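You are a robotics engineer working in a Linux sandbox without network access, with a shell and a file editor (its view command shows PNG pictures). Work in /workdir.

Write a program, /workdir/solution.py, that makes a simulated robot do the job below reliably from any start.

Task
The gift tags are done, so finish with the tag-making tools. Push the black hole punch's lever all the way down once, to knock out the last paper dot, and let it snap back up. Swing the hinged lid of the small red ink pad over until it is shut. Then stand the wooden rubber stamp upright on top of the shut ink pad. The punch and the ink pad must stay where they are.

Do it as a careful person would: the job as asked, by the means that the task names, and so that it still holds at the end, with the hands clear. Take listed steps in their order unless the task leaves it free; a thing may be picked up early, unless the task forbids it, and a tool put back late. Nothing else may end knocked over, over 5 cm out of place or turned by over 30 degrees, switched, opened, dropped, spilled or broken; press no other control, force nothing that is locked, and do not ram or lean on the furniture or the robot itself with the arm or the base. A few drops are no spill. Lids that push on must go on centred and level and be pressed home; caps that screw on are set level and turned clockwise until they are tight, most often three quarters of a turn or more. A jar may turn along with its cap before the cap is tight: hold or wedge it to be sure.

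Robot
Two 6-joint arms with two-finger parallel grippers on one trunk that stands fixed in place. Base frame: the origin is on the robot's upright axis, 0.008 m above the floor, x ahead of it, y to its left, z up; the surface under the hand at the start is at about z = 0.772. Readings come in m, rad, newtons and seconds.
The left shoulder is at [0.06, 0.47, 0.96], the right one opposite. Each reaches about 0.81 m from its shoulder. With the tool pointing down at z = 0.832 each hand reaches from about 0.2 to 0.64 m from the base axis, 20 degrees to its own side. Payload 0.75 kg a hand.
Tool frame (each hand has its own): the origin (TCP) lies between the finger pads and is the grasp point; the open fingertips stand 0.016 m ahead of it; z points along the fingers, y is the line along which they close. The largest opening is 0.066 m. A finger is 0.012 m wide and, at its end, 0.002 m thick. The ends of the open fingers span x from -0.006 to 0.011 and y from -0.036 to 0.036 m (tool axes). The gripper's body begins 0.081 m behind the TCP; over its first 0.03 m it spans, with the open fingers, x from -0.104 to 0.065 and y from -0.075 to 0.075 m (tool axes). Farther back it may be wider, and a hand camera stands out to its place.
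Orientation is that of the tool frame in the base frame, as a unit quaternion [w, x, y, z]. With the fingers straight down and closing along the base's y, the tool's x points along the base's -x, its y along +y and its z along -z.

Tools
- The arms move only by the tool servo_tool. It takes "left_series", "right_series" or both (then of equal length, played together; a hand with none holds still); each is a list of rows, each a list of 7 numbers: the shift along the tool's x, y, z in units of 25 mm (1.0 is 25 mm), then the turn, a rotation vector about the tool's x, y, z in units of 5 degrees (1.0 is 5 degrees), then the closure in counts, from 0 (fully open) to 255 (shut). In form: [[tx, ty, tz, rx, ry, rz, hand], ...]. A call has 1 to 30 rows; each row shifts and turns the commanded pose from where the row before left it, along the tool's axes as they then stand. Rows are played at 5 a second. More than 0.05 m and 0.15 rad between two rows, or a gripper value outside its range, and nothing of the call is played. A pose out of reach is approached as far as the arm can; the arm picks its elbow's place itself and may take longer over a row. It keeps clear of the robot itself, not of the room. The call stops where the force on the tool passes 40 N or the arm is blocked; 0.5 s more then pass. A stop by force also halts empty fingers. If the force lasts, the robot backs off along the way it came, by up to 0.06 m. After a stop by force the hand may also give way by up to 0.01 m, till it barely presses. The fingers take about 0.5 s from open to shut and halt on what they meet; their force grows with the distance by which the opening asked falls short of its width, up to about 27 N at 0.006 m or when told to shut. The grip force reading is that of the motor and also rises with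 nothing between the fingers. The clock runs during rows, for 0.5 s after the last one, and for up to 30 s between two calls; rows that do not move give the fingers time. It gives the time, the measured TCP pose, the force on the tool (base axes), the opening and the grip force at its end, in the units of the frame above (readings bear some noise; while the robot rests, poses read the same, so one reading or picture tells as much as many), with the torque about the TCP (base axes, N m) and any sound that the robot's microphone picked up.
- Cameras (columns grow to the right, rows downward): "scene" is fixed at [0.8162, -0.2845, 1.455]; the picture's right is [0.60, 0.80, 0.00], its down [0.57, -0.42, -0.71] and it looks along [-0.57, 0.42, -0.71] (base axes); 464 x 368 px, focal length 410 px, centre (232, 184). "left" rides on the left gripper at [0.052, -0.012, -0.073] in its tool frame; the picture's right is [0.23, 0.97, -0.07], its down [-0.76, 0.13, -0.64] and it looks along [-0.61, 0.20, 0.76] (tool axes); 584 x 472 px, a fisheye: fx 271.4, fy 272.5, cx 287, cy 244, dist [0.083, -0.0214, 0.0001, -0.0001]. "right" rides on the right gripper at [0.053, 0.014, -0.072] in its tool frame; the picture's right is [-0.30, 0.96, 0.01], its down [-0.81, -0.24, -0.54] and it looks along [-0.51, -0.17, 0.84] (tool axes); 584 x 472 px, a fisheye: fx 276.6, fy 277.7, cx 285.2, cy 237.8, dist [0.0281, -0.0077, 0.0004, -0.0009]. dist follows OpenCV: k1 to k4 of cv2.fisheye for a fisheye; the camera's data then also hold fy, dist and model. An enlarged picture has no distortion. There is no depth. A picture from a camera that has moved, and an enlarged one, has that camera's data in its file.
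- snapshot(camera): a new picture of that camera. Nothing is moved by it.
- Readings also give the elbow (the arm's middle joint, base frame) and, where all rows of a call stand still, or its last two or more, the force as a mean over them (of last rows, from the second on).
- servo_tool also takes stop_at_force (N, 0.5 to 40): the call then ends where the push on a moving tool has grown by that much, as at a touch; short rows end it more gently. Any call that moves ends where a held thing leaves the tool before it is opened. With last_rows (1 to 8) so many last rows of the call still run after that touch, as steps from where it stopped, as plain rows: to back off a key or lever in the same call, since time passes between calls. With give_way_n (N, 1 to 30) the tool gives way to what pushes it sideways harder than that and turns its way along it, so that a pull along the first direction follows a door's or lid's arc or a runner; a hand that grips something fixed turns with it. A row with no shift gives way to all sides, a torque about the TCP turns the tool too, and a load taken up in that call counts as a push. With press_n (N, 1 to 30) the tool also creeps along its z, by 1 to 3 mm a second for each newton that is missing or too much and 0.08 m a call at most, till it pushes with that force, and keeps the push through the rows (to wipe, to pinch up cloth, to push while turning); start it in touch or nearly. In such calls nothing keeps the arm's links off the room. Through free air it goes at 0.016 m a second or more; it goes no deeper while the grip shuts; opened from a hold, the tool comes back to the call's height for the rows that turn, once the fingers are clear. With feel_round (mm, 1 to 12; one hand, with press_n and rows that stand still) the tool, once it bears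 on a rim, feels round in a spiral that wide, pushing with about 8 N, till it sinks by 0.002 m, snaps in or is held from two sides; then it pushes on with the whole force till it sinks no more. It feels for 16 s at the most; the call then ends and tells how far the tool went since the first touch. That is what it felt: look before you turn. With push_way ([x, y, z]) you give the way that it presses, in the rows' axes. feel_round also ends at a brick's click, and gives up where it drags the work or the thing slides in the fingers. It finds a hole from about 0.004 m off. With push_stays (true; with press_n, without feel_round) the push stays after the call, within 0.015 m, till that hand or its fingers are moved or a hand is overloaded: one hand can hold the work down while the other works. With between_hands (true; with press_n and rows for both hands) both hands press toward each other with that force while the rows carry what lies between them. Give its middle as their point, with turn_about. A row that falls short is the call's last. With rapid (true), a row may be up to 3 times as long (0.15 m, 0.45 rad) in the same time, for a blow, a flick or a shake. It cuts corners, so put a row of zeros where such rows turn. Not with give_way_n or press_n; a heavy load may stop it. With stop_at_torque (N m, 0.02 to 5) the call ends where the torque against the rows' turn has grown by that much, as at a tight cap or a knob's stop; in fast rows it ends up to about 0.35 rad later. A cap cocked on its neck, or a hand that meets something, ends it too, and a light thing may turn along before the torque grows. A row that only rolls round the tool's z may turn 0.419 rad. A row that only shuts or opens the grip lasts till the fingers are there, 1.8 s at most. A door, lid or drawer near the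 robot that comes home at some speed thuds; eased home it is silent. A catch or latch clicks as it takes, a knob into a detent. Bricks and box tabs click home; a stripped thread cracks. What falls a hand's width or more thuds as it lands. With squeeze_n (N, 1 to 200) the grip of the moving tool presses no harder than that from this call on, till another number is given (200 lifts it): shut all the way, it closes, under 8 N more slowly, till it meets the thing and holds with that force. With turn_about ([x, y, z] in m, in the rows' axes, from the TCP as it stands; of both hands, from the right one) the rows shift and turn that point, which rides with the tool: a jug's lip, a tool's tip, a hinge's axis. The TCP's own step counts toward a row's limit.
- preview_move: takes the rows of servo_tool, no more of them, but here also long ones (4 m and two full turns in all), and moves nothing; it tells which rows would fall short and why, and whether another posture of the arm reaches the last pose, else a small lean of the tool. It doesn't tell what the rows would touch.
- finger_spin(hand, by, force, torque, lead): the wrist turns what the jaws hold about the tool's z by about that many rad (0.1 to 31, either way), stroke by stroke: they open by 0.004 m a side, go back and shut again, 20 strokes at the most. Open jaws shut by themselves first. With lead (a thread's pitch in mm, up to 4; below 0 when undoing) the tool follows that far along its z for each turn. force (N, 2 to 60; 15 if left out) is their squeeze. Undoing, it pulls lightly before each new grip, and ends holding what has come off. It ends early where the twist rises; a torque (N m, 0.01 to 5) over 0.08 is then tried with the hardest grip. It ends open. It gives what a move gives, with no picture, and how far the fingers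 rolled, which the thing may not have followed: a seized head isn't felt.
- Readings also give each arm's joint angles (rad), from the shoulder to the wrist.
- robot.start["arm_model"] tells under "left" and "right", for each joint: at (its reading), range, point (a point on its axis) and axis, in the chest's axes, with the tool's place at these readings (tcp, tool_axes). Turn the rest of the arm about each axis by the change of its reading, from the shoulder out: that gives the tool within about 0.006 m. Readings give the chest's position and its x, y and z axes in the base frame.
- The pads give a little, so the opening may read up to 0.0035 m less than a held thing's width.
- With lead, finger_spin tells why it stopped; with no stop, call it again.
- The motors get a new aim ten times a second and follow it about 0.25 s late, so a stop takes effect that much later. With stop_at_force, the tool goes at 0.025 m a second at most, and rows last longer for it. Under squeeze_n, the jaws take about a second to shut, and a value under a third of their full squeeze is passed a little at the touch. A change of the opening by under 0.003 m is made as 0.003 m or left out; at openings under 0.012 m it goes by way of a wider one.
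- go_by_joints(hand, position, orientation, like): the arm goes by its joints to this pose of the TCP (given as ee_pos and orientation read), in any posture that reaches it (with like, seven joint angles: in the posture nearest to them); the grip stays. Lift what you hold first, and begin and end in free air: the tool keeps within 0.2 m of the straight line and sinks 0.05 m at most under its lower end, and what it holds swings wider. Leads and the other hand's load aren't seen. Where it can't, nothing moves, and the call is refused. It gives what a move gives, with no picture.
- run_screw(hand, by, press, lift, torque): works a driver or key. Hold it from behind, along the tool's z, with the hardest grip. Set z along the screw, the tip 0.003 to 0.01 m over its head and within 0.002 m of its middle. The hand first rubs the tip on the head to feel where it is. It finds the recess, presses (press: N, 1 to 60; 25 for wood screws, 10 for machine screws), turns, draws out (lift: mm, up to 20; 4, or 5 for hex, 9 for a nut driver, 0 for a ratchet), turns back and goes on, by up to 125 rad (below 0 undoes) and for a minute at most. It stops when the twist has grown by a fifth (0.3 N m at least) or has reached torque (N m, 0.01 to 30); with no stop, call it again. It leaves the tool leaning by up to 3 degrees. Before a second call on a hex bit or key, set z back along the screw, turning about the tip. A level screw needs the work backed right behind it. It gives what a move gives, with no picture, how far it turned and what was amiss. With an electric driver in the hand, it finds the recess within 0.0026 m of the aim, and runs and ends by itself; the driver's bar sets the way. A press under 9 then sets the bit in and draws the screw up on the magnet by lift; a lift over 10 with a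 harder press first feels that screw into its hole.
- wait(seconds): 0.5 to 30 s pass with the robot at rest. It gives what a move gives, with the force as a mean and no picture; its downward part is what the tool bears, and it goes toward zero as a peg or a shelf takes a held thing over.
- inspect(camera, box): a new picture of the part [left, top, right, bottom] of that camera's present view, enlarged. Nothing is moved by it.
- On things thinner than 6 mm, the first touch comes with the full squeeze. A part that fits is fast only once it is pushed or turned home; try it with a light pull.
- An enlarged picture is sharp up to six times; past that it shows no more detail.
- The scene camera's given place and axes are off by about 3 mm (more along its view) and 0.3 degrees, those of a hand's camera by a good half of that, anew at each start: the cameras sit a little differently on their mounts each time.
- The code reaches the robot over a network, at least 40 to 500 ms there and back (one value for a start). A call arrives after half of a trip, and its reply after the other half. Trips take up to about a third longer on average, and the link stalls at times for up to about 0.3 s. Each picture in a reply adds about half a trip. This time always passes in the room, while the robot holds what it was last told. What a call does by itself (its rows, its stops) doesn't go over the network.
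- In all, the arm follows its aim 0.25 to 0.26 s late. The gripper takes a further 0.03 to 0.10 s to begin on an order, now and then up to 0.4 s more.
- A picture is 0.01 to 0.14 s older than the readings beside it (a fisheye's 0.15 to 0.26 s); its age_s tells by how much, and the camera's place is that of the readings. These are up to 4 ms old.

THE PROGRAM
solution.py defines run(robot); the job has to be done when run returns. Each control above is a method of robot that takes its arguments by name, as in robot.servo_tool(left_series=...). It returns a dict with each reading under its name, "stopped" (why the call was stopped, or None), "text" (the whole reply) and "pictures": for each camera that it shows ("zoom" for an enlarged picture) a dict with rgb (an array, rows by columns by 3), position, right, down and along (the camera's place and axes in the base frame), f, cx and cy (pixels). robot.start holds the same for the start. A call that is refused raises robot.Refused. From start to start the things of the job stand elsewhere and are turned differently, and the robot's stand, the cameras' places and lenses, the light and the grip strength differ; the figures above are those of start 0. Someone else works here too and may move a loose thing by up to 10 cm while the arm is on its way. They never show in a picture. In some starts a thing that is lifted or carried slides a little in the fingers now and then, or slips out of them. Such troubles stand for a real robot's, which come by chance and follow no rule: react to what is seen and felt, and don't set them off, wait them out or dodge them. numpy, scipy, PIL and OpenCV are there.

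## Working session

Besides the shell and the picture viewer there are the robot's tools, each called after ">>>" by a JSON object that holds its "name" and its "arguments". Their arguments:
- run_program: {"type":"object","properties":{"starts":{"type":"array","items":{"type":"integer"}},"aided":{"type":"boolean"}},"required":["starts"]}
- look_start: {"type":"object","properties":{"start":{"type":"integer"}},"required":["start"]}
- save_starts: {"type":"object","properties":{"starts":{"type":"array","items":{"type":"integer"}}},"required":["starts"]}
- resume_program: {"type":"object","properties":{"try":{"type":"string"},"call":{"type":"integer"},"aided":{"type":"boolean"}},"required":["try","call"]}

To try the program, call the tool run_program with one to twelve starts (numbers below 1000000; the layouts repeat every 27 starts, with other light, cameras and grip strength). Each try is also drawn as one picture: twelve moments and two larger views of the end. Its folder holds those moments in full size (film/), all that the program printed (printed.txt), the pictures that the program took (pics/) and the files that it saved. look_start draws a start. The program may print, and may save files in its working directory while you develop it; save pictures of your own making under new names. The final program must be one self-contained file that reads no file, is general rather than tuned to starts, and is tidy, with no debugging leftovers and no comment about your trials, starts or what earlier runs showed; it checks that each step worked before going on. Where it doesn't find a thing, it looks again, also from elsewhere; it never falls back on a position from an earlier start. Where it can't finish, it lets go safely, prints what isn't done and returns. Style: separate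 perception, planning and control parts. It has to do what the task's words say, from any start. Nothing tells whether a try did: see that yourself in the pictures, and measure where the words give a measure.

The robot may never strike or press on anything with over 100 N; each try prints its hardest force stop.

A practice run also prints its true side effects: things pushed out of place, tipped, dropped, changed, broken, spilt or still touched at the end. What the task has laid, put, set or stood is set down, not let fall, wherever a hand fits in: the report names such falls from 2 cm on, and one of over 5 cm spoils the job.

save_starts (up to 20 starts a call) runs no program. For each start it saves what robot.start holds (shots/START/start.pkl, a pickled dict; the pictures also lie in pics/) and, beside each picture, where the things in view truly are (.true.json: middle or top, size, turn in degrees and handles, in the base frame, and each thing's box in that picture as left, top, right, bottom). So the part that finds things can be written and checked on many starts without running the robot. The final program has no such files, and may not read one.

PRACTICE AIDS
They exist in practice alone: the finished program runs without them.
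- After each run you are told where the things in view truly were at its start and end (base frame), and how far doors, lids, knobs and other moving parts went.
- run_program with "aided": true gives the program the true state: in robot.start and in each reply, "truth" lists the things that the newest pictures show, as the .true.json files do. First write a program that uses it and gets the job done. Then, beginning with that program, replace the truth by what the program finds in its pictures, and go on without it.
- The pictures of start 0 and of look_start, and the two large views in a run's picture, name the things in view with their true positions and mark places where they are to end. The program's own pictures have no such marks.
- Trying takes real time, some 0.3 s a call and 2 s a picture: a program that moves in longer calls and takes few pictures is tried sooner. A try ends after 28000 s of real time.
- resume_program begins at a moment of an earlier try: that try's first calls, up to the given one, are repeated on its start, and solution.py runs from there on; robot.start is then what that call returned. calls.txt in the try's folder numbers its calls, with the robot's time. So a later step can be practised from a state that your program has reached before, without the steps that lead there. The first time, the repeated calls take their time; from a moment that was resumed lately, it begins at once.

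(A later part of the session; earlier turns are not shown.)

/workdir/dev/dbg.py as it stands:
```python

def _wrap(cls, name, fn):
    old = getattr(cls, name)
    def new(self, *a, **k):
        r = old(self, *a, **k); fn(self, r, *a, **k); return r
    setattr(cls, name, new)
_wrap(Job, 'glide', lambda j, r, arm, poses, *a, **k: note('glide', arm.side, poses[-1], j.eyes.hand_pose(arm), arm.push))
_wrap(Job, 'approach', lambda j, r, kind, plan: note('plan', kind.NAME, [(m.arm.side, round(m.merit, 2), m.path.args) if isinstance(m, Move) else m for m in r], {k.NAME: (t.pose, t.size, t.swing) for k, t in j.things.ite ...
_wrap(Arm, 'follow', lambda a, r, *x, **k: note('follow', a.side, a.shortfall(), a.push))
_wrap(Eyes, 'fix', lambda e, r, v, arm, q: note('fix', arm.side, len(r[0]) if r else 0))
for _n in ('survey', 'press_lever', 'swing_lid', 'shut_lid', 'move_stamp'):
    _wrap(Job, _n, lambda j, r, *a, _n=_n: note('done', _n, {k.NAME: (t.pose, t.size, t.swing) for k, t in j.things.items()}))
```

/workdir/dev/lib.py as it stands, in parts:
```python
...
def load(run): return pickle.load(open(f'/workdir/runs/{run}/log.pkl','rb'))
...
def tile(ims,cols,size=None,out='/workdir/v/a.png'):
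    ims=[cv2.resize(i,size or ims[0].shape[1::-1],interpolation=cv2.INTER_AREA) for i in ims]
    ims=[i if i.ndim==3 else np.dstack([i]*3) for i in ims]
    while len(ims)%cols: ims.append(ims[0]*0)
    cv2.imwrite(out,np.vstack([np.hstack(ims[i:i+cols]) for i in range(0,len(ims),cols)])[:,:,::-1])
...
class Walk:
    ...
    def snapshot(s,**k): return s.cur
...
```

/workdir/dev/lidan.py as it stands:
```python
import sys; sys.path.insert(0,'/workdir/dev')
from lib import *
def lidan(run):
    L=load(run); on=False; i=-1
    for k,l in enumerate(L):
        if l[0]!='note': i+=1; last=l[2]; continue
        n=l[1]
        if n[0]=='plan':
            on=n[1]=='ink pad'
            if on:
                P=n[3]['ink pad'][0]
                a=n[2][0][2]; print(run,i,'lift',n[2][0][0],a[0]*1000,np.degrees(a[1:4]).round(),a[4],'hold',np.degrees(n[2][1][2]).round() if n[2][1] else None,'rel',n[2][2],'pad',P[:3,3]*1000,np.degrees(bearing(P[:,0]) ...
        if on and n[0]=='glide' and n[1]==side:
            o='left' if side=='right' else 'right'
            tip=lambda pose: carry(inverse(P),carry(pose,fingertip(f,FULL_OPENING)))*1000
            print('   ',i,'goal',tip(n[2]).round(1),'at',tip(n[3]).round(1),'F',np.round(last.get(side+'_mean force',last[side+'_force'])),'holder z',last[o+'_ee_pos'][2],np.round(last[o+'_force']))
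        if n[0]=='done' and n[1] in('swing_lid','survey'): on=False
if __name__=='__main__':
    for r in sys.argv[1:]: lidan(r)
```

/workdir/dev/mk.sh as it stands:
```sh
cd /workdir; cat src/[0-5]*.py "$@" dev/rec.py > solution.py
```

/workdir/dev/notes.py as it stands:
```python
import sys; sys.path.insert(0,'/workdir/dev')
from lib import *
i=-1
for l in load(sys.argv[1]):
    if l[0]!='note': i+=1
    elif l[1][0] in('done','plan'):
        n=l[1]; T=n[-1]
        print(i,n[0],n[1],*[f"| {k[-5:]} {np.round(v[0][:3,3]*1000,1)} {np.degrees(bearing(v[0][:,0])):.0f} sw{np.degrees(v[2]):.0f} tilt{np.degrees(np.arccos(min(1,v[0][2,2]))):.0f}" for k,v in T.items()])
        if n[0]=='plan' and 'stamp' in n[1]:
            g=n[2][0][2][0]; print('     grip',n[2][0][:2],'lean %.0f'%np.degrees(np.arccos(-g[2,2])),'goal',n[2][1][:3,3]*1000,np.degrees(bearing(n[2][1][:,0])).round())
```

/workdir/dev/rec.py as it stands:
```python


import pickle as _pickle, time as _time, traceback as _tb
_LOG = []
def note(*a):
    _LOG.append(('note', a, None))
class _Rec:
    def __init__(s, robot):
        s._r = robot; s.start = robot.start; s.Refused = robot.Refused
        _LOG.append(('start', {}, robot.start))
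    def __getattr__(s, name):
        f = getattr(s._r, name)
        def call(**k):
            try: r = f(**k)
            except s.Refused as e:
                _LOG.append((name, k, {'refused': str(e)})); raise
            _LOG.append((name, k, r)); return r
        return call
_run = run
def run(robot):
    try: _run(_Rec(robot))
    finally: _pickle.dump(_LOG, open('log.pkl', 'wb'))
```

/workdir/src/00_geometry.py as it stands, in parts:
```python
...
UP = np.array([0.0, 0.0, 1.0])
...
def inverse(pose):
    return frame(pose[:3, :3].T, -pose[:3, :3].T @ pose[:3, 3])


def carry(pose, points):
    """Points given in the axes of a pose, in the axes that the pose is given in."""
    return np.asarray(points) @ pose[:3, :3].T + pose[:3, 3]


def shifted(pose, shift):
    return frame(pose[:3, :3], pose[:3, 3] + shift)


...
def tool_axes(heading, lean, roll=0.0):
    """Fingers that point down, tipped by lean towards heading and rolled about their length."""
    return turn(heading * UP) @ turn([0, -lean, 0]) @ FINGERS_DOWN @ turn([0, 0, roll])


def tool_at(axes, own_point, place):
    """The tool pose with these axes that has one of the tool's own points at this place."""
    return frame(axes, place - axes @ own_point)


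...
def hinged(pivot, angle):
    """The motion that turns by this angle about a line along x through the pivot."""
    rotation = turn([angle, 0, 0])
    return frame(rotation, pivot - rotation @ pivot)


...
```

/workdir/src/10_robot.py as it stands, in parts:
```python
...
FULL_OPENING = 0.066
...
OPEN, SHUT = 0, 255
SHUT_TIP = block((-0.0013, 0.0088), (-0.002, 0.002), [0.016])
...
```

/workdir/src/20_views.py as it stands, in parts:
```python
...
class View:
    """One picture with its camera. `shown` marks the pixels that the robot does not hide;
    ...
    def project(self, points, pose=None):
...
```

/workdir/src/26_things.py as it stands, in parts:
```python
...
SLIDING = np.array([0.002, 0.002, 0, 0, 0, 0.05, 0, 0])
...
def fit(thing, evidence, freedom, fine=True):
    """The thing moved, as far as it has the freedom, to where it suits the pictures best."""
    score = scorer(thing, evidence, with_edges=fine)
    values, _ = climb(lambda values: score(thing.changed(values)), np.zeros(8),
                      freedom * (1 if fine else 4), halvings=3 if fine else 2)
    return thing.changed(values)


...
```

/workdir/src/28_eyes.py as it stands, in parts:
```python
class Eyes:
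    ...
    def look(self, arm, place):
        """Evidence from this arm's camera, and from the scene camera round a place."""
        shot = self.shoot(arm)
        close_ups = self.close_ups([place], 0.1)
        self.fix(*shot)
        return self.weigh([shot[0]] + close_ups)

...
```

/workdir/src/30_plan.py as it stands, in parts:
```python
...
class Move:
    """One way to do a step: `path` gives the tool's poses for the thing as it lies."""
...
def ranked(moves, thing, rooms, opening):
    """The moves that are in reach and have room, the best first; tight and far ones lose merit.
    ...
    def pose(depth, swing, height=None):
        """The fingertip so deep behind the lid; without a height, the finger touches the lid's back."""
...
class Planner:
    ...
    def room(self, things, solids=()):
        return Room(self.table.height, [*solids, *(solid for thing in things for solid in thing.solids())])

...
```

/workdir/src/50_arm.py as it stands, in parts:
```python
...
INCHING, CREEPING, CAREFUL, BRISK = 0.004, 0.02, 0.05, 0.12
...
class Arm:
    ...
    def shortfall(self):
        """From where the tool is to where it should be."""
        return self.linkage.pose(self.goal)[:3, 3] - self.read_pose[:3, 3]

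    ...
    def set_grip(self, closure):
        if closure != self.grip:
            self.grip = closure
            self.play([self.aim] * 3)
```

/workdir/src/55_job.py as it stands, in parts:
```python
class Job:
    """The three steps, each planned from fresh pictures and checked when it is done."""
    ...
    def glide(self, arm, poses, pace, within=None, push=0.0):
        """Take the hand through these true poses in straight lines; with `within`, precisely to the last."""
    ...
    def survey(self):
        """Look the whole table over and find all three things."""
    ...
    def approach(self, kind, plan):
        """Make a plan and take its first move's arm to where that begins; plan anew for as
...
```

```bash
cd /workdir && python dev/lidan.py 023_start26 023_start15 023_start24 023_start41 | cut -c1-170
```

```text
023_start26 50 lift left [-37.  63.   0.] [  0. -15.  44.] 1 hold [84. 52.  0.] rel 12 pad [529.   -31.75 785.57] -0.5 swing 0
    61 goal [-45.   63.   10.5] at [-45.9  63.2  10.1] F [ 1. -3.  5.] holder z 0.817 [-7. -5. 24.]
    68 goal [-44.9  63.    2.5] at [-45.2  63.5   1.7] F [-1. -1.  6.] holder z 0.817 [-8. -4. 25.]
    69 goal [-24.3  64.5  25.5] at [-30.5  67.6   5.6] F [  2.  -6. -20.] holder z 0.817 [-7. -4. 23.]
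    75 goal [-51.3  71.7  84.3] at [-53.   72.7  83.8] F [ 14. -16.  -6.] holder z 0.8168 [-7. -5. 24.]
023_start15 51 lift left [22. 83.  0.] [-90.  30.  51.] 1 hold [106.  52.   0.] rel 12 pad [476.75  50.5  780.45] -35.2 swing 0
    66 goal [22.  91.  10.5] at [22.3 90.1 11.2] F [-19.   8.   4.] holder z 0.822 [-4. -5. 25.]
    71 goal [22.9 90.5  2.5] at [23.5 90.1  2.7] F [-21.   9.   4.] holder z 0.822 [-5. -6. 25.]
    72 goal [22.8 63.3 36.5] at [22.4 63.9 38.1] F [ 23. -10.  -7.] holder z 0.822 [-5. -6. 25.]
    78 goal [22.7 14.2 52.4] at [20.7 15.1 50.3] F [ 4. -1.  5.] holder z 0.8229 [-4. -3. 12.]
    84 goal [ 22.6 -12.5  22.4] at [ 19.6 -13.3  19.3] F [-1.  2.  6.] holder z 1.0388 [10.  8.  4.]
    85 goal [ 22.6 -12.5  20.9] at [ 20.1 -13.5  19. ] F [ 7. -3.  6.] holder z 1.0388 [9. 8. 3.]
    86 goal [ 22.6 -12.5  19.4] at [ 20.3 -13.7  19. ] F [2. 1. 7.] holder z 1.0388 [9. 7. 4.]
    87 goal [ 22.6 -12.5  17.9] at [ 21.1 -13.9  19.1] F [-1.  3.  8.] holder z 1.0388 [9. 8. 4.]
023_start24 50 lift right [37. 74.  0.] [180.   0.  58.] -1 hold [84. 42. 90.] rel 12 pad [392.25  42.75 771.57] -96.4 swing 0
    65 goal [45.  74.  10.5] at [45.1 73.4 10.4] F [-13. -10.   5.] holder z 0.8061 [-4.  5. 25.]
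    69 goal [47.2 75.3  2.5] at [46.5 75.5  3.1] F [2. 2. 5.] holder z 0.8061 [-4.  5. 25.]
    71 goal [66.1 73.3 55.4] at [63.1 77.7 69.4] F [14. 12. -9.] holder z 0.8065 [-1.  4. -0.]
023_start24 105 lift right [37. 74.  0.] [180.   0.  58.] -1 hold [84. 42. 90.] rel 12 pad [394.5   40.5  771.57] -96.2 swing 0
    120 goal [45.  74.  10.5] at [45.1 73.2 10.2] F [ 13.   9. -10.] holder z 0.8063 [-2.  3. 11.]
    123 goal [44.9 74.5  2.5] at [44.6 74.3  1.8] F [-14. -11.   7.] holder z 0.8063 [-1.  4. 10.]
    125 goal [64.7 72.4 55.8] at [62.8 77.4 70.3] F [16. 12. -8.] holder z 0.8109 [-2.  1.  2.]
023_start24 159 lift right [37. 74.  0.] [180.  15.  58.] -1 hold [87. 42. 90.] rel 12 pad [395.25  37.75 771.57] -99.6 swing 0
    173 goal [45.  74.  10.5] at [44.9 73.1 10.3] F [-14. -10.   7.] holder z 0.8101 [-3.  4.  5.]
    177 goal [44.8 74.3  2.5] at [44.9 74.1  2. ] F [-15. -10.   6.] holder z 0.8101 [-3.  4.  3.]
    178 goal [23.9 70.6 35.3] at [31.3 74.  18.9] F [ 25.  15. -18.] holder z 0.8114 [-4.  5.  7.]
    183 goal [63.8 82.9 71.6] at [61.9 85.6 85.1] F [11.  8. -7.] holder z 0.8112 [-1.  3. -0.]
023_start24 217 lift right [37. 74.  0.] [180.   0.  58.] -1 hold [81. 42. 90.] rel 12 pad [396.38  37.38 771.57] -93.2 swing 0
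    235 goal [45.  74.  10.5] at [45.  73.9 10.6] F [ 12.   8. -10.] holder z 0.8203 [ 0. -3.  5.]
    239 goal [44.7 74.1  2.5] at [44.8 74.2  1.9] F [-10.  -7.   6.] holder z 0.8203 [ 0. -3.  6.]
    240 goal [23.9 72.5 33.2] at [24.4 74.6 32.3] F [ 19.  12. -11.] holder z 0.8203 [-0. -2.  5.]
    246 goal [23.7 16.8 58.2] at [23.8 17.8 58.4] F [15. 12. -9.] holder z 0.841 [-2.  3.  5.]
    253 goal [ 23.7 -15.8  22.9] at [ 23.  -14.7  23.5] F [ 1. -0.  4.] holder z 1.0632 [ 8. -7.  7.]
    254 goal [ 23.7 -15.8  21.4] at [ 22.9 -14.6  23.4] F [2. 2. 4.] holder z 1.0632 [ 8. -7.  6.]
    255 goal [ 23.7 -15.8  92.9] at [ 23.  -15.9  93.3] F [  1.   1. -10.] holder z 1.0632 [ 8. -7.  7.]
023_start24 304 lift right [22. 83.  0.] [-90. -30.  58.] -1 hold [87. 42.  0.] rel 12 pad [335.25  80.62 771.57] -121.6 swing 0
    318 goal [22.  91.  10.5] at [22.5 91.5 10.1] F [-16. -14.   5.] holder z 0.8328 [ 1. -1.  5.]
    321 goal [22.2 90.8  2.5] at [22.5 91.1  1.9] F [-8. -6.  7.] holder z 0.8328 [ 2. -0.  5.]
    322 goal [22.2 63.4 36.4] at [19.1 64.5 38.2] F [18. 16. -9.] holder z 0.8328 [ 2. -1.  5.]
    325 goal [39.2 92.8 87.7] at [36.8 92.7 90.1] F [17. 15. -7.] holder z 0.8328 [ 2. -1.  4.]
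023_start24 358 lift right [22. 83.  0.] [-90. -30.  58.] -1 hold [90. 42.  0.] rel 12 pad [324.87  89.25 771.57] -124.9 swing 0
    372 goal [22.  91.  10.5] at [21.9 91.4 11.2] F [-13. -12.   7.] holder z 0.8319 [-2.  1.  4.]
    375 goal [22.1 90.3  2.5] at [21.6 90.   2.3] F [-15. -14.   6.] holder z 0.8319 [-1.  0.  4.]
    376 goal [22.1 62.9 36.4] at [19.1 62.9 38.4] F [17. 15. -9.] holder z 0.8319 [-2.  1.  4.]
    379 goal [38.9 92.2 87.7] at [36.2 91.6 89.9] F [10.  9. -8.] holder z 0.8319 [-2. -0.  5.]
023_start41 71 lift right [37. 74.  0.] [180.  30.  58.] -1 hold [117.  52.  90.] rel 12 pad [521.    22.5  784.19] -141.1 swing 0
    82 goal [45.  74.  10.5] at [44.7 73.9 11.2] F [-7. -5.  5.] holder z 0.8115 [-3.  2. 23.]
    86 goal [45.1 73.8  2.5] at [44.7 73.9  2.5] F [-9. -6.  6.] holder z 0.8116 [-4.  3. 23.]
    87 goal [24.2 68.5 36.9] at [27.  68.7 37. ] F [ 3.  0. -8.] holder z 0.8111 [-3.  2. 23.]
    93 goal [23.9 14.3 56.8] at [24.9 13.9 55.6] F [-2. -3.  5.] holder z 0.8113 [-7.  9. 12.]
    100 goal [ 23.8 -16.   22.8] at [ 24.7 -15.5  21.9] F [ -9. -11.   8.] holder z 1.0386 [ 7. -9.  2.]
    101 goal [ 23.8 -16.   21.3] at [ 24.5 -16.5  21.4] F [-9. -8.  7.] holder z 1.0386 [ 7. -8.  2.]
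    102 goal [ 23.8 -16.   19.8] at [ 24.9 -16.6  18.5] F [-10. -11.   7.] holder z 1.0386 [ 7. -8.  2.]
    103 goal [ 23.8 -16.   18.3] at [ 24.3 -16.6  18.3] F [-8. -8.  6.] holder z 1.0386 [ 7. -9.  1.]
    104 goal [ 23.8 -16.   16.8] at [ 24.6 -16.4  16.7] F [-8. -8.  7.] holder z 1.0386 [ 8. -9.  2.]
    105 goal [ 23.8 -16.   15.3] at [ 24.2 -16.3  15.3] F [-8. -7.  6.] holder z 1.0386 [ 7. -9.  1.]
    106 goal [ 23.8 -16.   92.8] at [ 24.4 -16.9  95.4] F [-1. -1. -9.] holder z 1.0386 [ 7. -9.  2.]
023_start41 159 lift left [-37.  74.   0.] [ 0. 15. 58.] 1 hold None rel 4 pad [430.   213.75 784.19] -96.8 swing 160
    164 goal [-45.   -9.1  49. ] at [-43.6  -4.4  55.8] F [ 4.  1. 17.] holder z 1.0393 [10.  8.  4.]
    171 goal [-44.7  -7.8  41. ] at [-43.8   0.5  51.2] F [16. -2. 20.] holder z 1.0394 [10.  7.  4.]
    174 goal [-23.7 -14.6  22.9] at [-29.7   6.   47.3] F [19.  1. 29.] holder z 1.0393 [9. 7. 4.]
    175 goal [-23.7 -14.6  21.4] at [-29.    5.9  46.8] F [11.  1. 29.] holder z 1.0393 [8. 7. 4.]
    176 goal [-23.7 -14.6  92.9] at [-24.5 -21.7  87.8] F [ -1.   1. -11.] holder z 1.0393 [9. 6. 4.]
```

```bash
cd /workdir && python dev/notes.py 023_start41 | cut -c1-190| head -16; python dev/tl.py 023_start24 66 73; python dev/tl.py 023_start26 68 74; cat > dev/pics.py <<'E'
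import sys; sys.path.insert(0,'/workdir/dev')
from lib import *
def pics(spec):
    run,calls=spec.split(':'); L=[l for l in load(run) if l[0]!='note']
    return [list(L[int(c)][2]['pictures'].values())[0]['rgb'] for c in calls.split(',')]
tile([np.array(p) for s in sys.argv[2:] for p in pics(s)],int(sys.argv[1]),(480,388))
E
python dev/tl.py 023_start41 82 90; python dev/pics.py 3 023_start41:83,88,89 023_start24:66,174,175
```

```text
28 done survey | punch [450.3 196.3 784.2] -97 sw0 tilt0 | k pad [521.   22.3 784.2] -141 sw0 tilt0 | stamp [467.8 -95.  784.2] 38 sw0 tilt0
32 plan hole punch | punch [449.5 197.5 784.2] -95 sw0 tilt0 | k pad [521.   22.3 784.2] -141 sw0 tilt0 | stamp [467.8 -95.  784.2] 38 sw0 tilt0
45 done press_lever | punch [449.5 197.5 784.2] -95 sw0 tilt0 | k pad [521.   22.3 784.2] -141 sw0 tilt0 | stamp [467.8 -95.  784.2] 38 sw0 tilt0
52 plan rubber stamp | punch [449.5 197.5 784.2] -95 sw0 tilt0 | k pad [521.   22.3 784.2] -141 sw0 tilt0 | stamp [467.8 -94.7 784.2] 38 sw0 tilt0
     grip ('right', np.float64(-0.35)) lean 20 goal [320.   -60.   784.19] -0.0
67 done move_stamp | punch [449.5 197.5 784.2] -95 sw0 tilt0 | k pad [521.   22.3 784.2] -141 sw0 tilt0 | stamp [321.7 -58.8 784.2] 1 sw0 tilt0
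71 plan ink pad | punch [449.5 197.5 784.2] -95 sw0 tilt0 | k pad [521.   22.5 784.2] -141 sw0 tilt0 | stamp [321.7 -58.8 784.2] 1 sw0 tilt0
106 done swing_lid | punch [449.5 197.5 784.2] -95 sw0 tilt0 | k pad [521.1  22.6 784.2] -141 sw121 tilt0 | stamp [321.7 -58.8 784.2] 1 sw0 tilt0
155 done survey | punch [448.5 196.5 784.2] -97 sw0 tilt0 | k pad [430.2 208.5 784.2] -101 sw160 tilt0 | stamp [322.  -58.8 784.2] 1 sw0 tilt0
159 plan ink pad | punch [448.5 196.5 784.2] -97 sw0 tilt0 | k pad [430.  213.8 784.2] -97 sw160 tilt0 | stamp [322.  -58.8 784.2] 1 sw0 tilt0
176 done swing_lid | punch [448.5 196.5 784.2] -97 sw0 tilt0 | k pad [431.2 213.3 784.2] -97 sw160 tilt0 | stamp [322.  -58.8 784.2] 1 sw0 tilt0
201 done shut_lid | punch [448.5 196.5 784.2] -97 sw0 tilt0 | k pad [431.2 214.  784.2] -100 sw180 tilt0 | stamp [322.  -58.8 784.2] 1 sw0 tilt0
225 done survey | punch [413.5 194.3 784.2] -99 sw0 tilt0 | k pad [391.5 203.7 784.2] -100 sw154 tilt0 | stamp [322.  -58.8 784.2] 1 sw0 tilt0
245 done survey | punch [411.8 195.  784.2] -100 sw0 tilt0 | k pad [404.3 175.5 784.2] 177 sw159 tilt0 | stamp [322.  -58.8 784.2] 1 sw0 tilt0
293 done survey | punch [413.2 194.5 784.2] -99 sw0 tilt0 | k pad [405.2 190.3 784.2] -102 sw166 tilt0 | stamp [322.  -58.8 784.2] 2 sw0 tilt0
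317 done survey | punch [413.5 194.  784.2] -100 sw0 tilt0 | k pad [404.8 209.  784.2] -101 sw163 tilt0 | stamp [322.  -58.8 784.2] 2 sw0 tilt0
   short [ 0.53 -0.1   0.23] push 0
66 snapshot right
67 inspect scene   fix 146
68 t141 r n6 z823.4 F[3 1 5] w66    short [-0.21 -1.53 -2.78] push 0
69 t142 r n4 z821.2 F[2 2 5] w66    short [-0.21 -0.63 -0.58] push 0
70 t146 r n17 z820.1 F[1 1 1] w66 stopped in row 14 (right hand): the force on the tool passed its limit at 40 N (the readings are from after the stop); the commanded pose is now the measured one
71 t149 r n11 z886.1 F[14 12 -9] w66    short [ -4.04  -1.67 -14.1 ] push 0
72 t151 l n6 z823.4 F[ 1  0 -8] w0    short [ -7.36   7.85 -17.73] push 0
73 t154 l n11 z903.6 F[  7 -10  -7] w0    short [ -2.1    9.14 -39.38] push 0
   short [-0.34 -0.32 -1.07] push 0
68 t132 l n4 z822.4 F[-1 -1  6] w66    short [ 0.16 -0.42  1.03] push 0
69 t135 l n15 z825.6 F[  2  -6 -20] w66    short [ 5.3  -2.56 20.13] push 0
70 t137 l n4 z827.6 F[  1  -1 -19] w66    short [ 4.2  -2.56 18.13] push -2
71 t138 l n4 z856.2 F[ 2 -4 -7] w66    short [ -1.9    1.84 -10.47] push -4
72 t139 l n4 z856.8 F[ 4 -7 -5] w66    short [ -2.3    2.14 -11.07] push 0
73 snapshot left
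74 inspect scene   fix 111
   short [-1.67  3.09  0.16] push 0
82 t166 r n4 z833.0 F[-7 -5  5] w66    short [-0.07 -0.21 -0.74] push 0
83 snapshot right
84 inspect scene   fix 97
85 t169 r n6 z825.6 F[-9 -6  7] w66    short [-0.01 -0.34 -1.66] push 0
86 t170 r n4 z824.0 F[-9 -6  6] w66    short [-0.21 -0.04 -0.06] push 0
87 t174 r n20 z858.4 F[ 3  0 -8] w66    short [ 2.08  1.79 -0.01] push 0
88 snapshot right
89 inspect scene   fix 96
90 t177 l n6 z811.4 F[0 0 0] w0    short [-1.21  0.77  1.81] push 0
```

View /workdir/v/a.png

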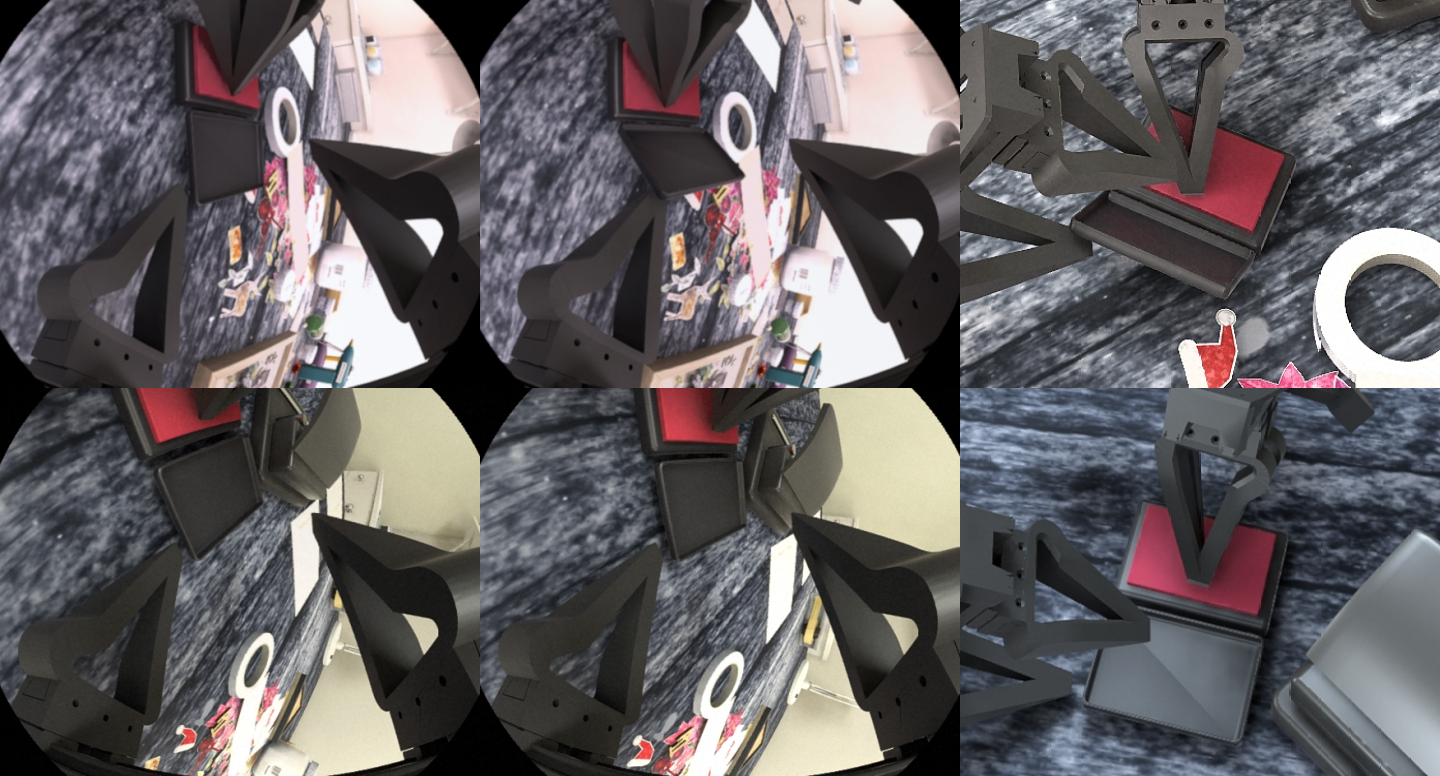

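View /workdir/runs/023_start41/film.png

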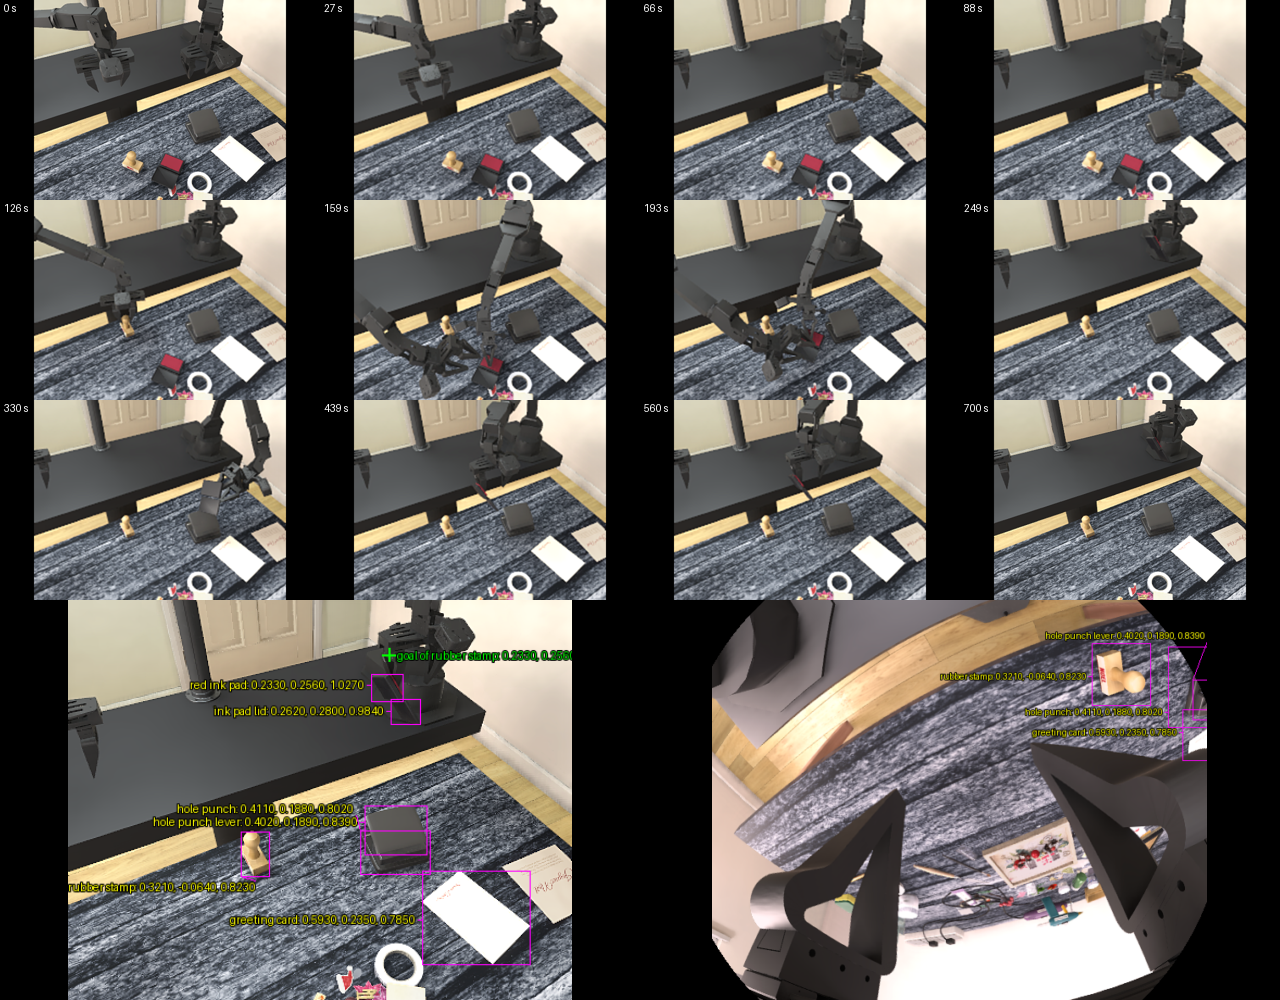

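```bash
cd /workdir && python dev/tl.py 023_start41 72 112; python dev/tl.py 023_start15 86 90; ls runs/023_start41/film
```

```text
== plan ink pad [('right', np.float64(-0.69)), ('left', np.float64(-1.71))]
72 t144 l n3 z1039.7 F[ 9 -8  5] w0 
73 t151 l n30 z862.5 F[-9 14  5] w0    short [ 0.85 -0.61  0.39] push 0
74 snapshot left   fix 43
75 t154 l n9 z821.1 F[-11  14   6] w0    short [ 1.11 -0.52  0.17] push 0
76 t156 l n6 z813.6 F[-11  12   7] w0    short [ 0.49 -0.83 -0.39] push 0
77 t158 l n8 z811.9 F[-9 11 22] w0    short [-0.31 -0.03  1.31] push 19
78 t159 l n4 z811.9 F[-4  3 20] w0    short [-0.71  0.27  1.31] push 22
79 t160 l n4 z812.0 F[-5  7 22] w0    short [-0.81  0.27  1.21] push 25
80 t162 l n4 z811.6 F[-4  3 24] w0    short [-1.01  0.67  1.61] push 28
81 t165 r n12 z832.1 F[-14  -8   6] w66    short [-1.67  3.09  0.16] push 0
82 t166 r n4 z833.0 F[-7 -5  5] w66    short [-0.07 -0.21 -0.74] push 0
83 snapshot right
84 inspect scene   fix 97
85 t169 r n6 z825.6 F[-9 -6  7] w66    short [-0.01 -0.34 -1.66] push 0
86 t170 r n4 z824.0 F[-9 -6  6] w66    short [-0.21 -0.04 -0.06] push 0
87 t174 r n20 z858.4 F[ 3  0 -8] w66    short [ 2.08  1.79 -0.01] push 0
88 snapshot right
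89 inspect scene   fix 96
90 t177 l n6 z811.4 F[0 0 0] w0    short [-1.21  0.77  1.81] push 0
91 t182 l n21 z815.7 F[-7  9  7] w0    short [ 0.77  1.6  -2.86] push 0
92 t184 l n6 z811.3 F[-8  9 13] w0    short [1.37 0.8  1.54] push 10
93 t189 r n22 z876.7 F[-2 -3  5] w66    short [1.05 0.08 1.27] push 0
94 t190 l n4 z811.5 F[-2  5  3] w0    short [1.27 1.3  1.34] push 0
95 t193 l n10 z855.3 F[  9 -14  -9] w0    short [-0.54 -0.75 -1.59] push 0
96 t200 l n30 z1038.8 F[  8 -10   4] w0  heard: click   short [ 0.5 -0.3  1.2] push 0
97 t201 l n3 z1038.6 F[ 7 -9  2] w66 
98 t208 r n30 z865.1 F[4 2 4] w66 
99 t214 r n30 z844.4 F[-11 -11   6] w66 
100 t216 r n5 z842.7 F[ -9 -11   8] w66    short [0.41 0.79 1.01] push 0
101 t217 r n4 z842.2 F[-9 -8  7] w66    short [ 0.82 -0.01  0.01] push 0
102 t219 r n4 z839.3 F[-10 -11   7] w66    short [1.23 0.08 1.41] push 0
103 t220 r n4 z839.2 F[-8 -8  6] w66    short [ 0.85 -0.13  0.01] push 0
104 t221 r n4 z837.6 F[-8 -8  7] w66    short [0.96 0.06 0.11] push 0
105 t223 r n4 z836.2 F[-8 -7  6] w66    short [ 0.57 -0.05  0.01] push 0
106 t226 r n14 z916.3 F[-1 -1 -9] w66    short [ 1.19 -0.21 -2.59] push 0
== swing_lid
107 t231 r n21 z1039.2 F[8 8 3] w66    short [ 1.7 -1.2  0.8] push 0
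108 t235 l n15 z999.8 F[-11  19  -6] w66    short [ 1.1 -2.   0.2] push 0
109 snapshot left
110 t238 l n12 z958.9 F[-20  16  -4] w66    short [ 0.2 -0.6  1.1] push 0
111 snapshot left
112 t241 l n11 z979.3 F[-26  11  -8] w66    short [0.99 0.61 0.7 ] push 0
   short [ 2.45 -0.53  1.9 ] push 0
86 t189 l n4 z842.8 F[2 1 7] w66    short [ 2.36 -0.33  0.4 ] push 0
87 t190 l n4 z842.9 F[-1  3  8] w66    short [ 1.86  0.17 -1.21] push 0
88 servo_tool REFUSED row 1 steps farther than a row can; nothing moved
89 servo_tool REFUSED row 1 steps farther than a row can; nothing moved
90 servo_tool REFUSED row 1 steps farther than a row can; nothing moved
00_0s.png
01_27s.png
02_66s.png
03_88s.png
04_126s.png
05_159s.png
06_193s.png
07_249s.png
08_330s.png
09_439s.png
10_560s.png
11_700s.png
```

```bash
cd /workdir && python - <<'E'
import sys; sys.path.insert(0,'/workdir/dev')
from lib import *
L=[l for l in load('023_start41') if l[0]!='note']
ims=[np.array(L[c][2]['pictures']['left']['rgb']) for c in (74,109,111)]
for f,b in (('05_159s',(170,190,370,350)),('06_193s',(170,170,370,330)),('08_330s',(270,90,460,250))):
    im=cv2.imread(f'runs/023_start41/film/{f}.png')[:,:,::-1]; print(im.shape)
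    ims.append(cv2.resize(im[b[1]:b[3],b[0]:b[2]],(584,472),interpolation=cv2.INTER_CUBIC))
tile(ims,3,(520,420))
A=load('023_start41'); i=-1
for l in A:
    if l[0]!='note': i+=1; continue
    n=l[1]
    if n[0]=='plan' and n[1]=='ink pad': P=n[3]['ink pad'][0]
    if n[0]=='glide' and n[1]=='left' and 72<i<97: print(i,carry(inverse(P)@n[3],SHUT_TIP).round(4).tolist())
E
```

```text
(400, 640, 3)
(400, 640, 3)
(400, 640, 3)
75 [[0.005, 0.0161, 0.0233], [0.0039, 0.0183, 0.0265], [-0.004, 0.0116, 0.0233], [-0.0051, 0.0138, 0.0265]]
76 [[0.0043, 0.0163, 0.0159], [0.0032, 0.0185, 0.019], [-0.0047, 0.0117, 0.0159], [-0.0058, 0.0139, 0.019]]
91 [[0.015, -0.0098, 0.0184], [0.014, -0.0077, 0.0216], [0.006, -0.0144, 0.0185], [0.0049, -0.0122, 0.0216]]
95 [[0.0304, -0.0461, 0.0579], [0.0293, -0.044, 0.061], [0.0214, -0.0507, 0.0579], [0.0203, -0.0486, 0.0611]]
```

View /workdir/v/a.png

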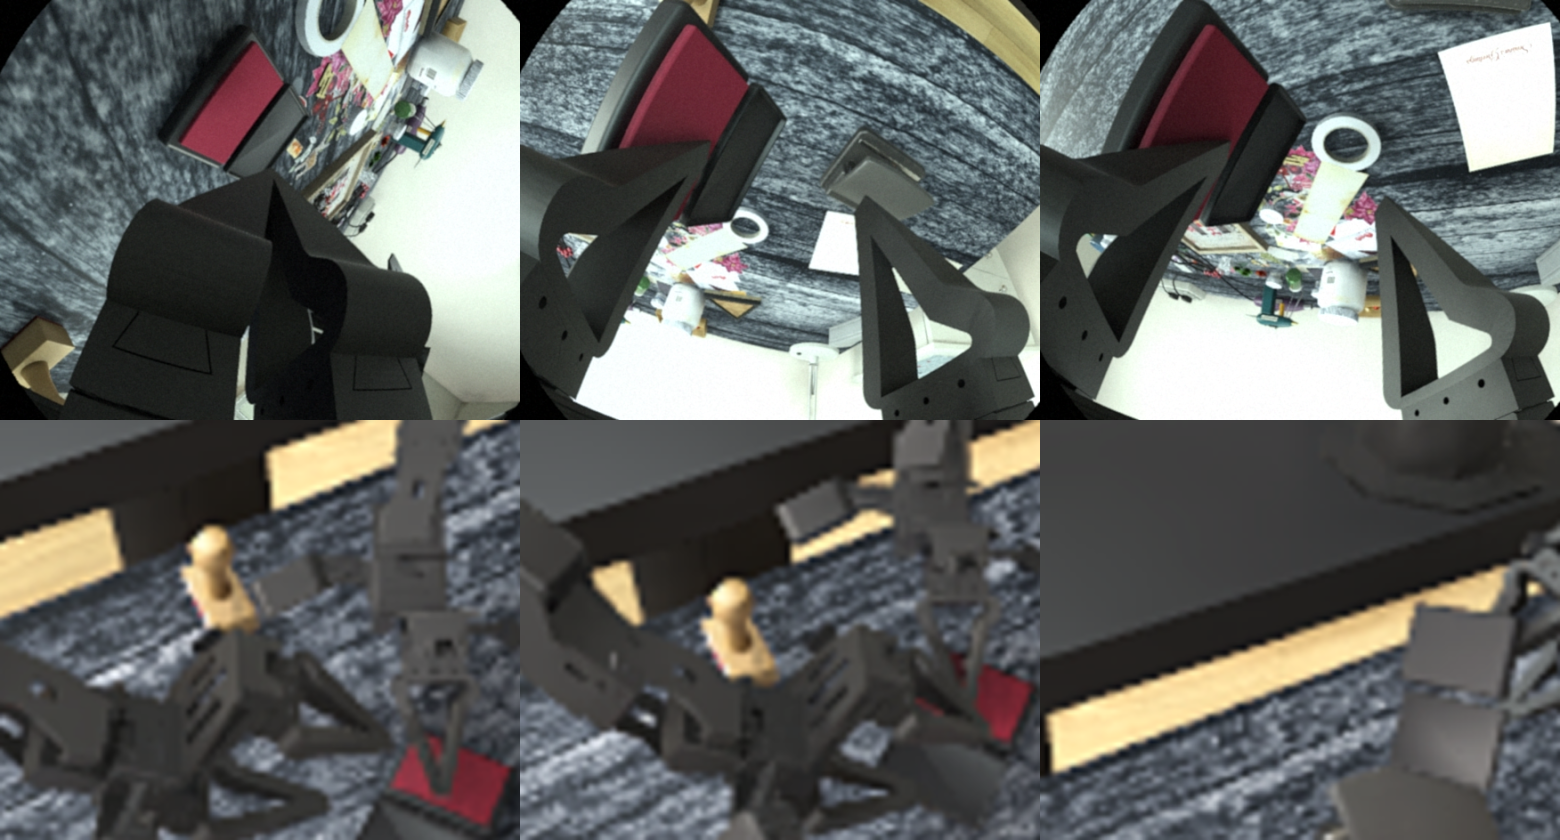

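```bash
cd /workdir && python - <<'E'
import sys,os; sys.path.insert(0,'/workdir/dev')
from lib import *
ims=[]
for run in ('023_start24','023_start25','023_start45','023_start15','021_start17','022_start8','021_start16','021_start12','023_start49'):
    A=load(run); P=None
    for k,l in enumerate(A):
        if l[0]=='note' and l[1][0]=='plan' and l[1][1]=='ink pad': P=l[1][3]['ink pad'][0]; break
    z=[l for l in A[:k] if l[0]=='inspect'][-2]; v=View(z[2]['pictures']['zoom'])
    c=v.project(carry(P,[0,0.029,0.012])); S=430/(0.095*v.focal[0]/np.linalg.norm(v.pose[:3,3]-P[:3,3]))
    im=cv2.warpAffine(v.rgb,np.c_[np.eye(2)*S,np.array([225,170])-c*S],(450,340),flags=cv2.INTER_CUBIC)
    ims.append((255*(im/255.)**0.6).astype(np.uint8))
tile(ims,3)
E
```

```text
(no output)
```

View /workdir/v/a.png

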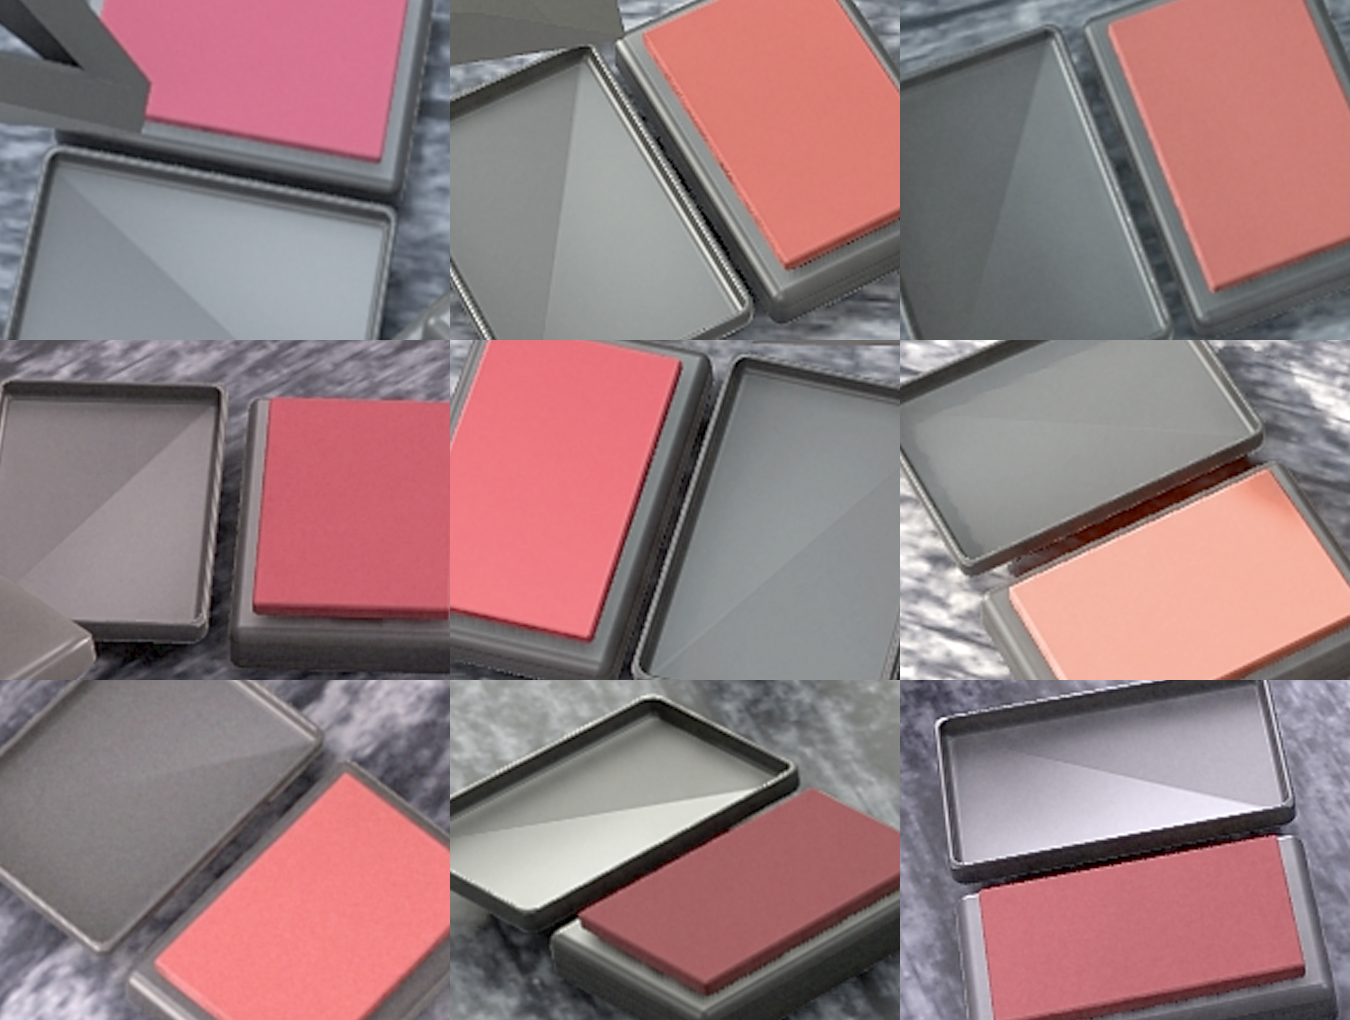

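```bash
cd /workdir && cat > dev/x_pinch.py <<'E'

def tell(robot, arm, tag):
    z=robot.snapshot(camera="scene")
    T={t['name']:t for t in (z['truth']['things'] if isinstance(z['truth'],dict) else z['truth'])}
    lid,pad=T.get('ink pad lid',{}),T.get('red ink pad',{})
    print(tag,lid.get('now'),pad.get('centre'),pad.get('yaw'),'w%.1f'%(arm.opening*1000),'s',(arm.shortfall()*1000).round(1),'F',arm.force.round(),*[x for x in arm.reply['text'].split('\n') if 'heard' in x])
def pinch_path(heading, lean, pad):
    own = tool_at(tool_axes(heading, lean), np.array([0.0037, 0, 0.016]), np.array([0, 0.0575, 0.0068]))
    return [pad.pose @ shifted(own, h*UP) for h in (0.06, 0.011)] + [pad.pose @ hinged(pad.PIVOT, a) @ own for a in np.radians([0, 10, 20, 30])]
def plan_pinch(self):
    moves = [Move(arm, partial(pinch_path, h, l), -abs(l)*3) for arm in self.arms for h in (0, np.pi) for l in np.radians([0, 10, -10, 20, -20, 30, -30])]
    return next(zip(ranked(moves, self.pad, [self.room([self.punch, self.stamp])], FULL_OPENING)), None)
def run(robot):
    j = Job(robot); j.survey()
    m, = j.approach(Pad, plan_pinch); arm = m.arm; pad = j.things[Pad]
    print(arm.side, np.degrees(m.path.args), m.merit)
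    arm.set_grip(35)
    j.glide(arm, m.path(pad)[:2], CAREFUL, within=0.001)
    pad = fit(pad, j.eyes.look(arm, pad.place), SLIDING / 2); P = m.path(pad)
    j.glide(arm, P[1:2], CREEPING, within=0.0008)
    j.glide(arm, P[2:3], CREEPING); tell(robot, arm, 'down'); j.eyes.look(arm, pad.place)
    arm.set_grip(SHUT); tell(robot, arm, 'shut')
    j.glide(arm, P[3:4], CREEPING, push=10); tell(robot, arm, '10'); j.eyes.look(arm, pad.place)
    j.glide(arm, P[4:5], CREEPING, push=10); tell(robot, arm, '20')
    j.glide(arm, P[5:6], CREEPING); tell(robot, arm, '30'); j.eyes.look(arm, pad.place)
    arm.set_grip(40); tell(robot, arm, 'open')
    j.glide(arm, [shifted(P[5], -0.03*P[5][:3,2])], CREEPING); tell(robot, arm, 'away')
E
bash dev/mk.sh dev/dbg.py dev/x_pinch.py
```

```text
(no output)
```

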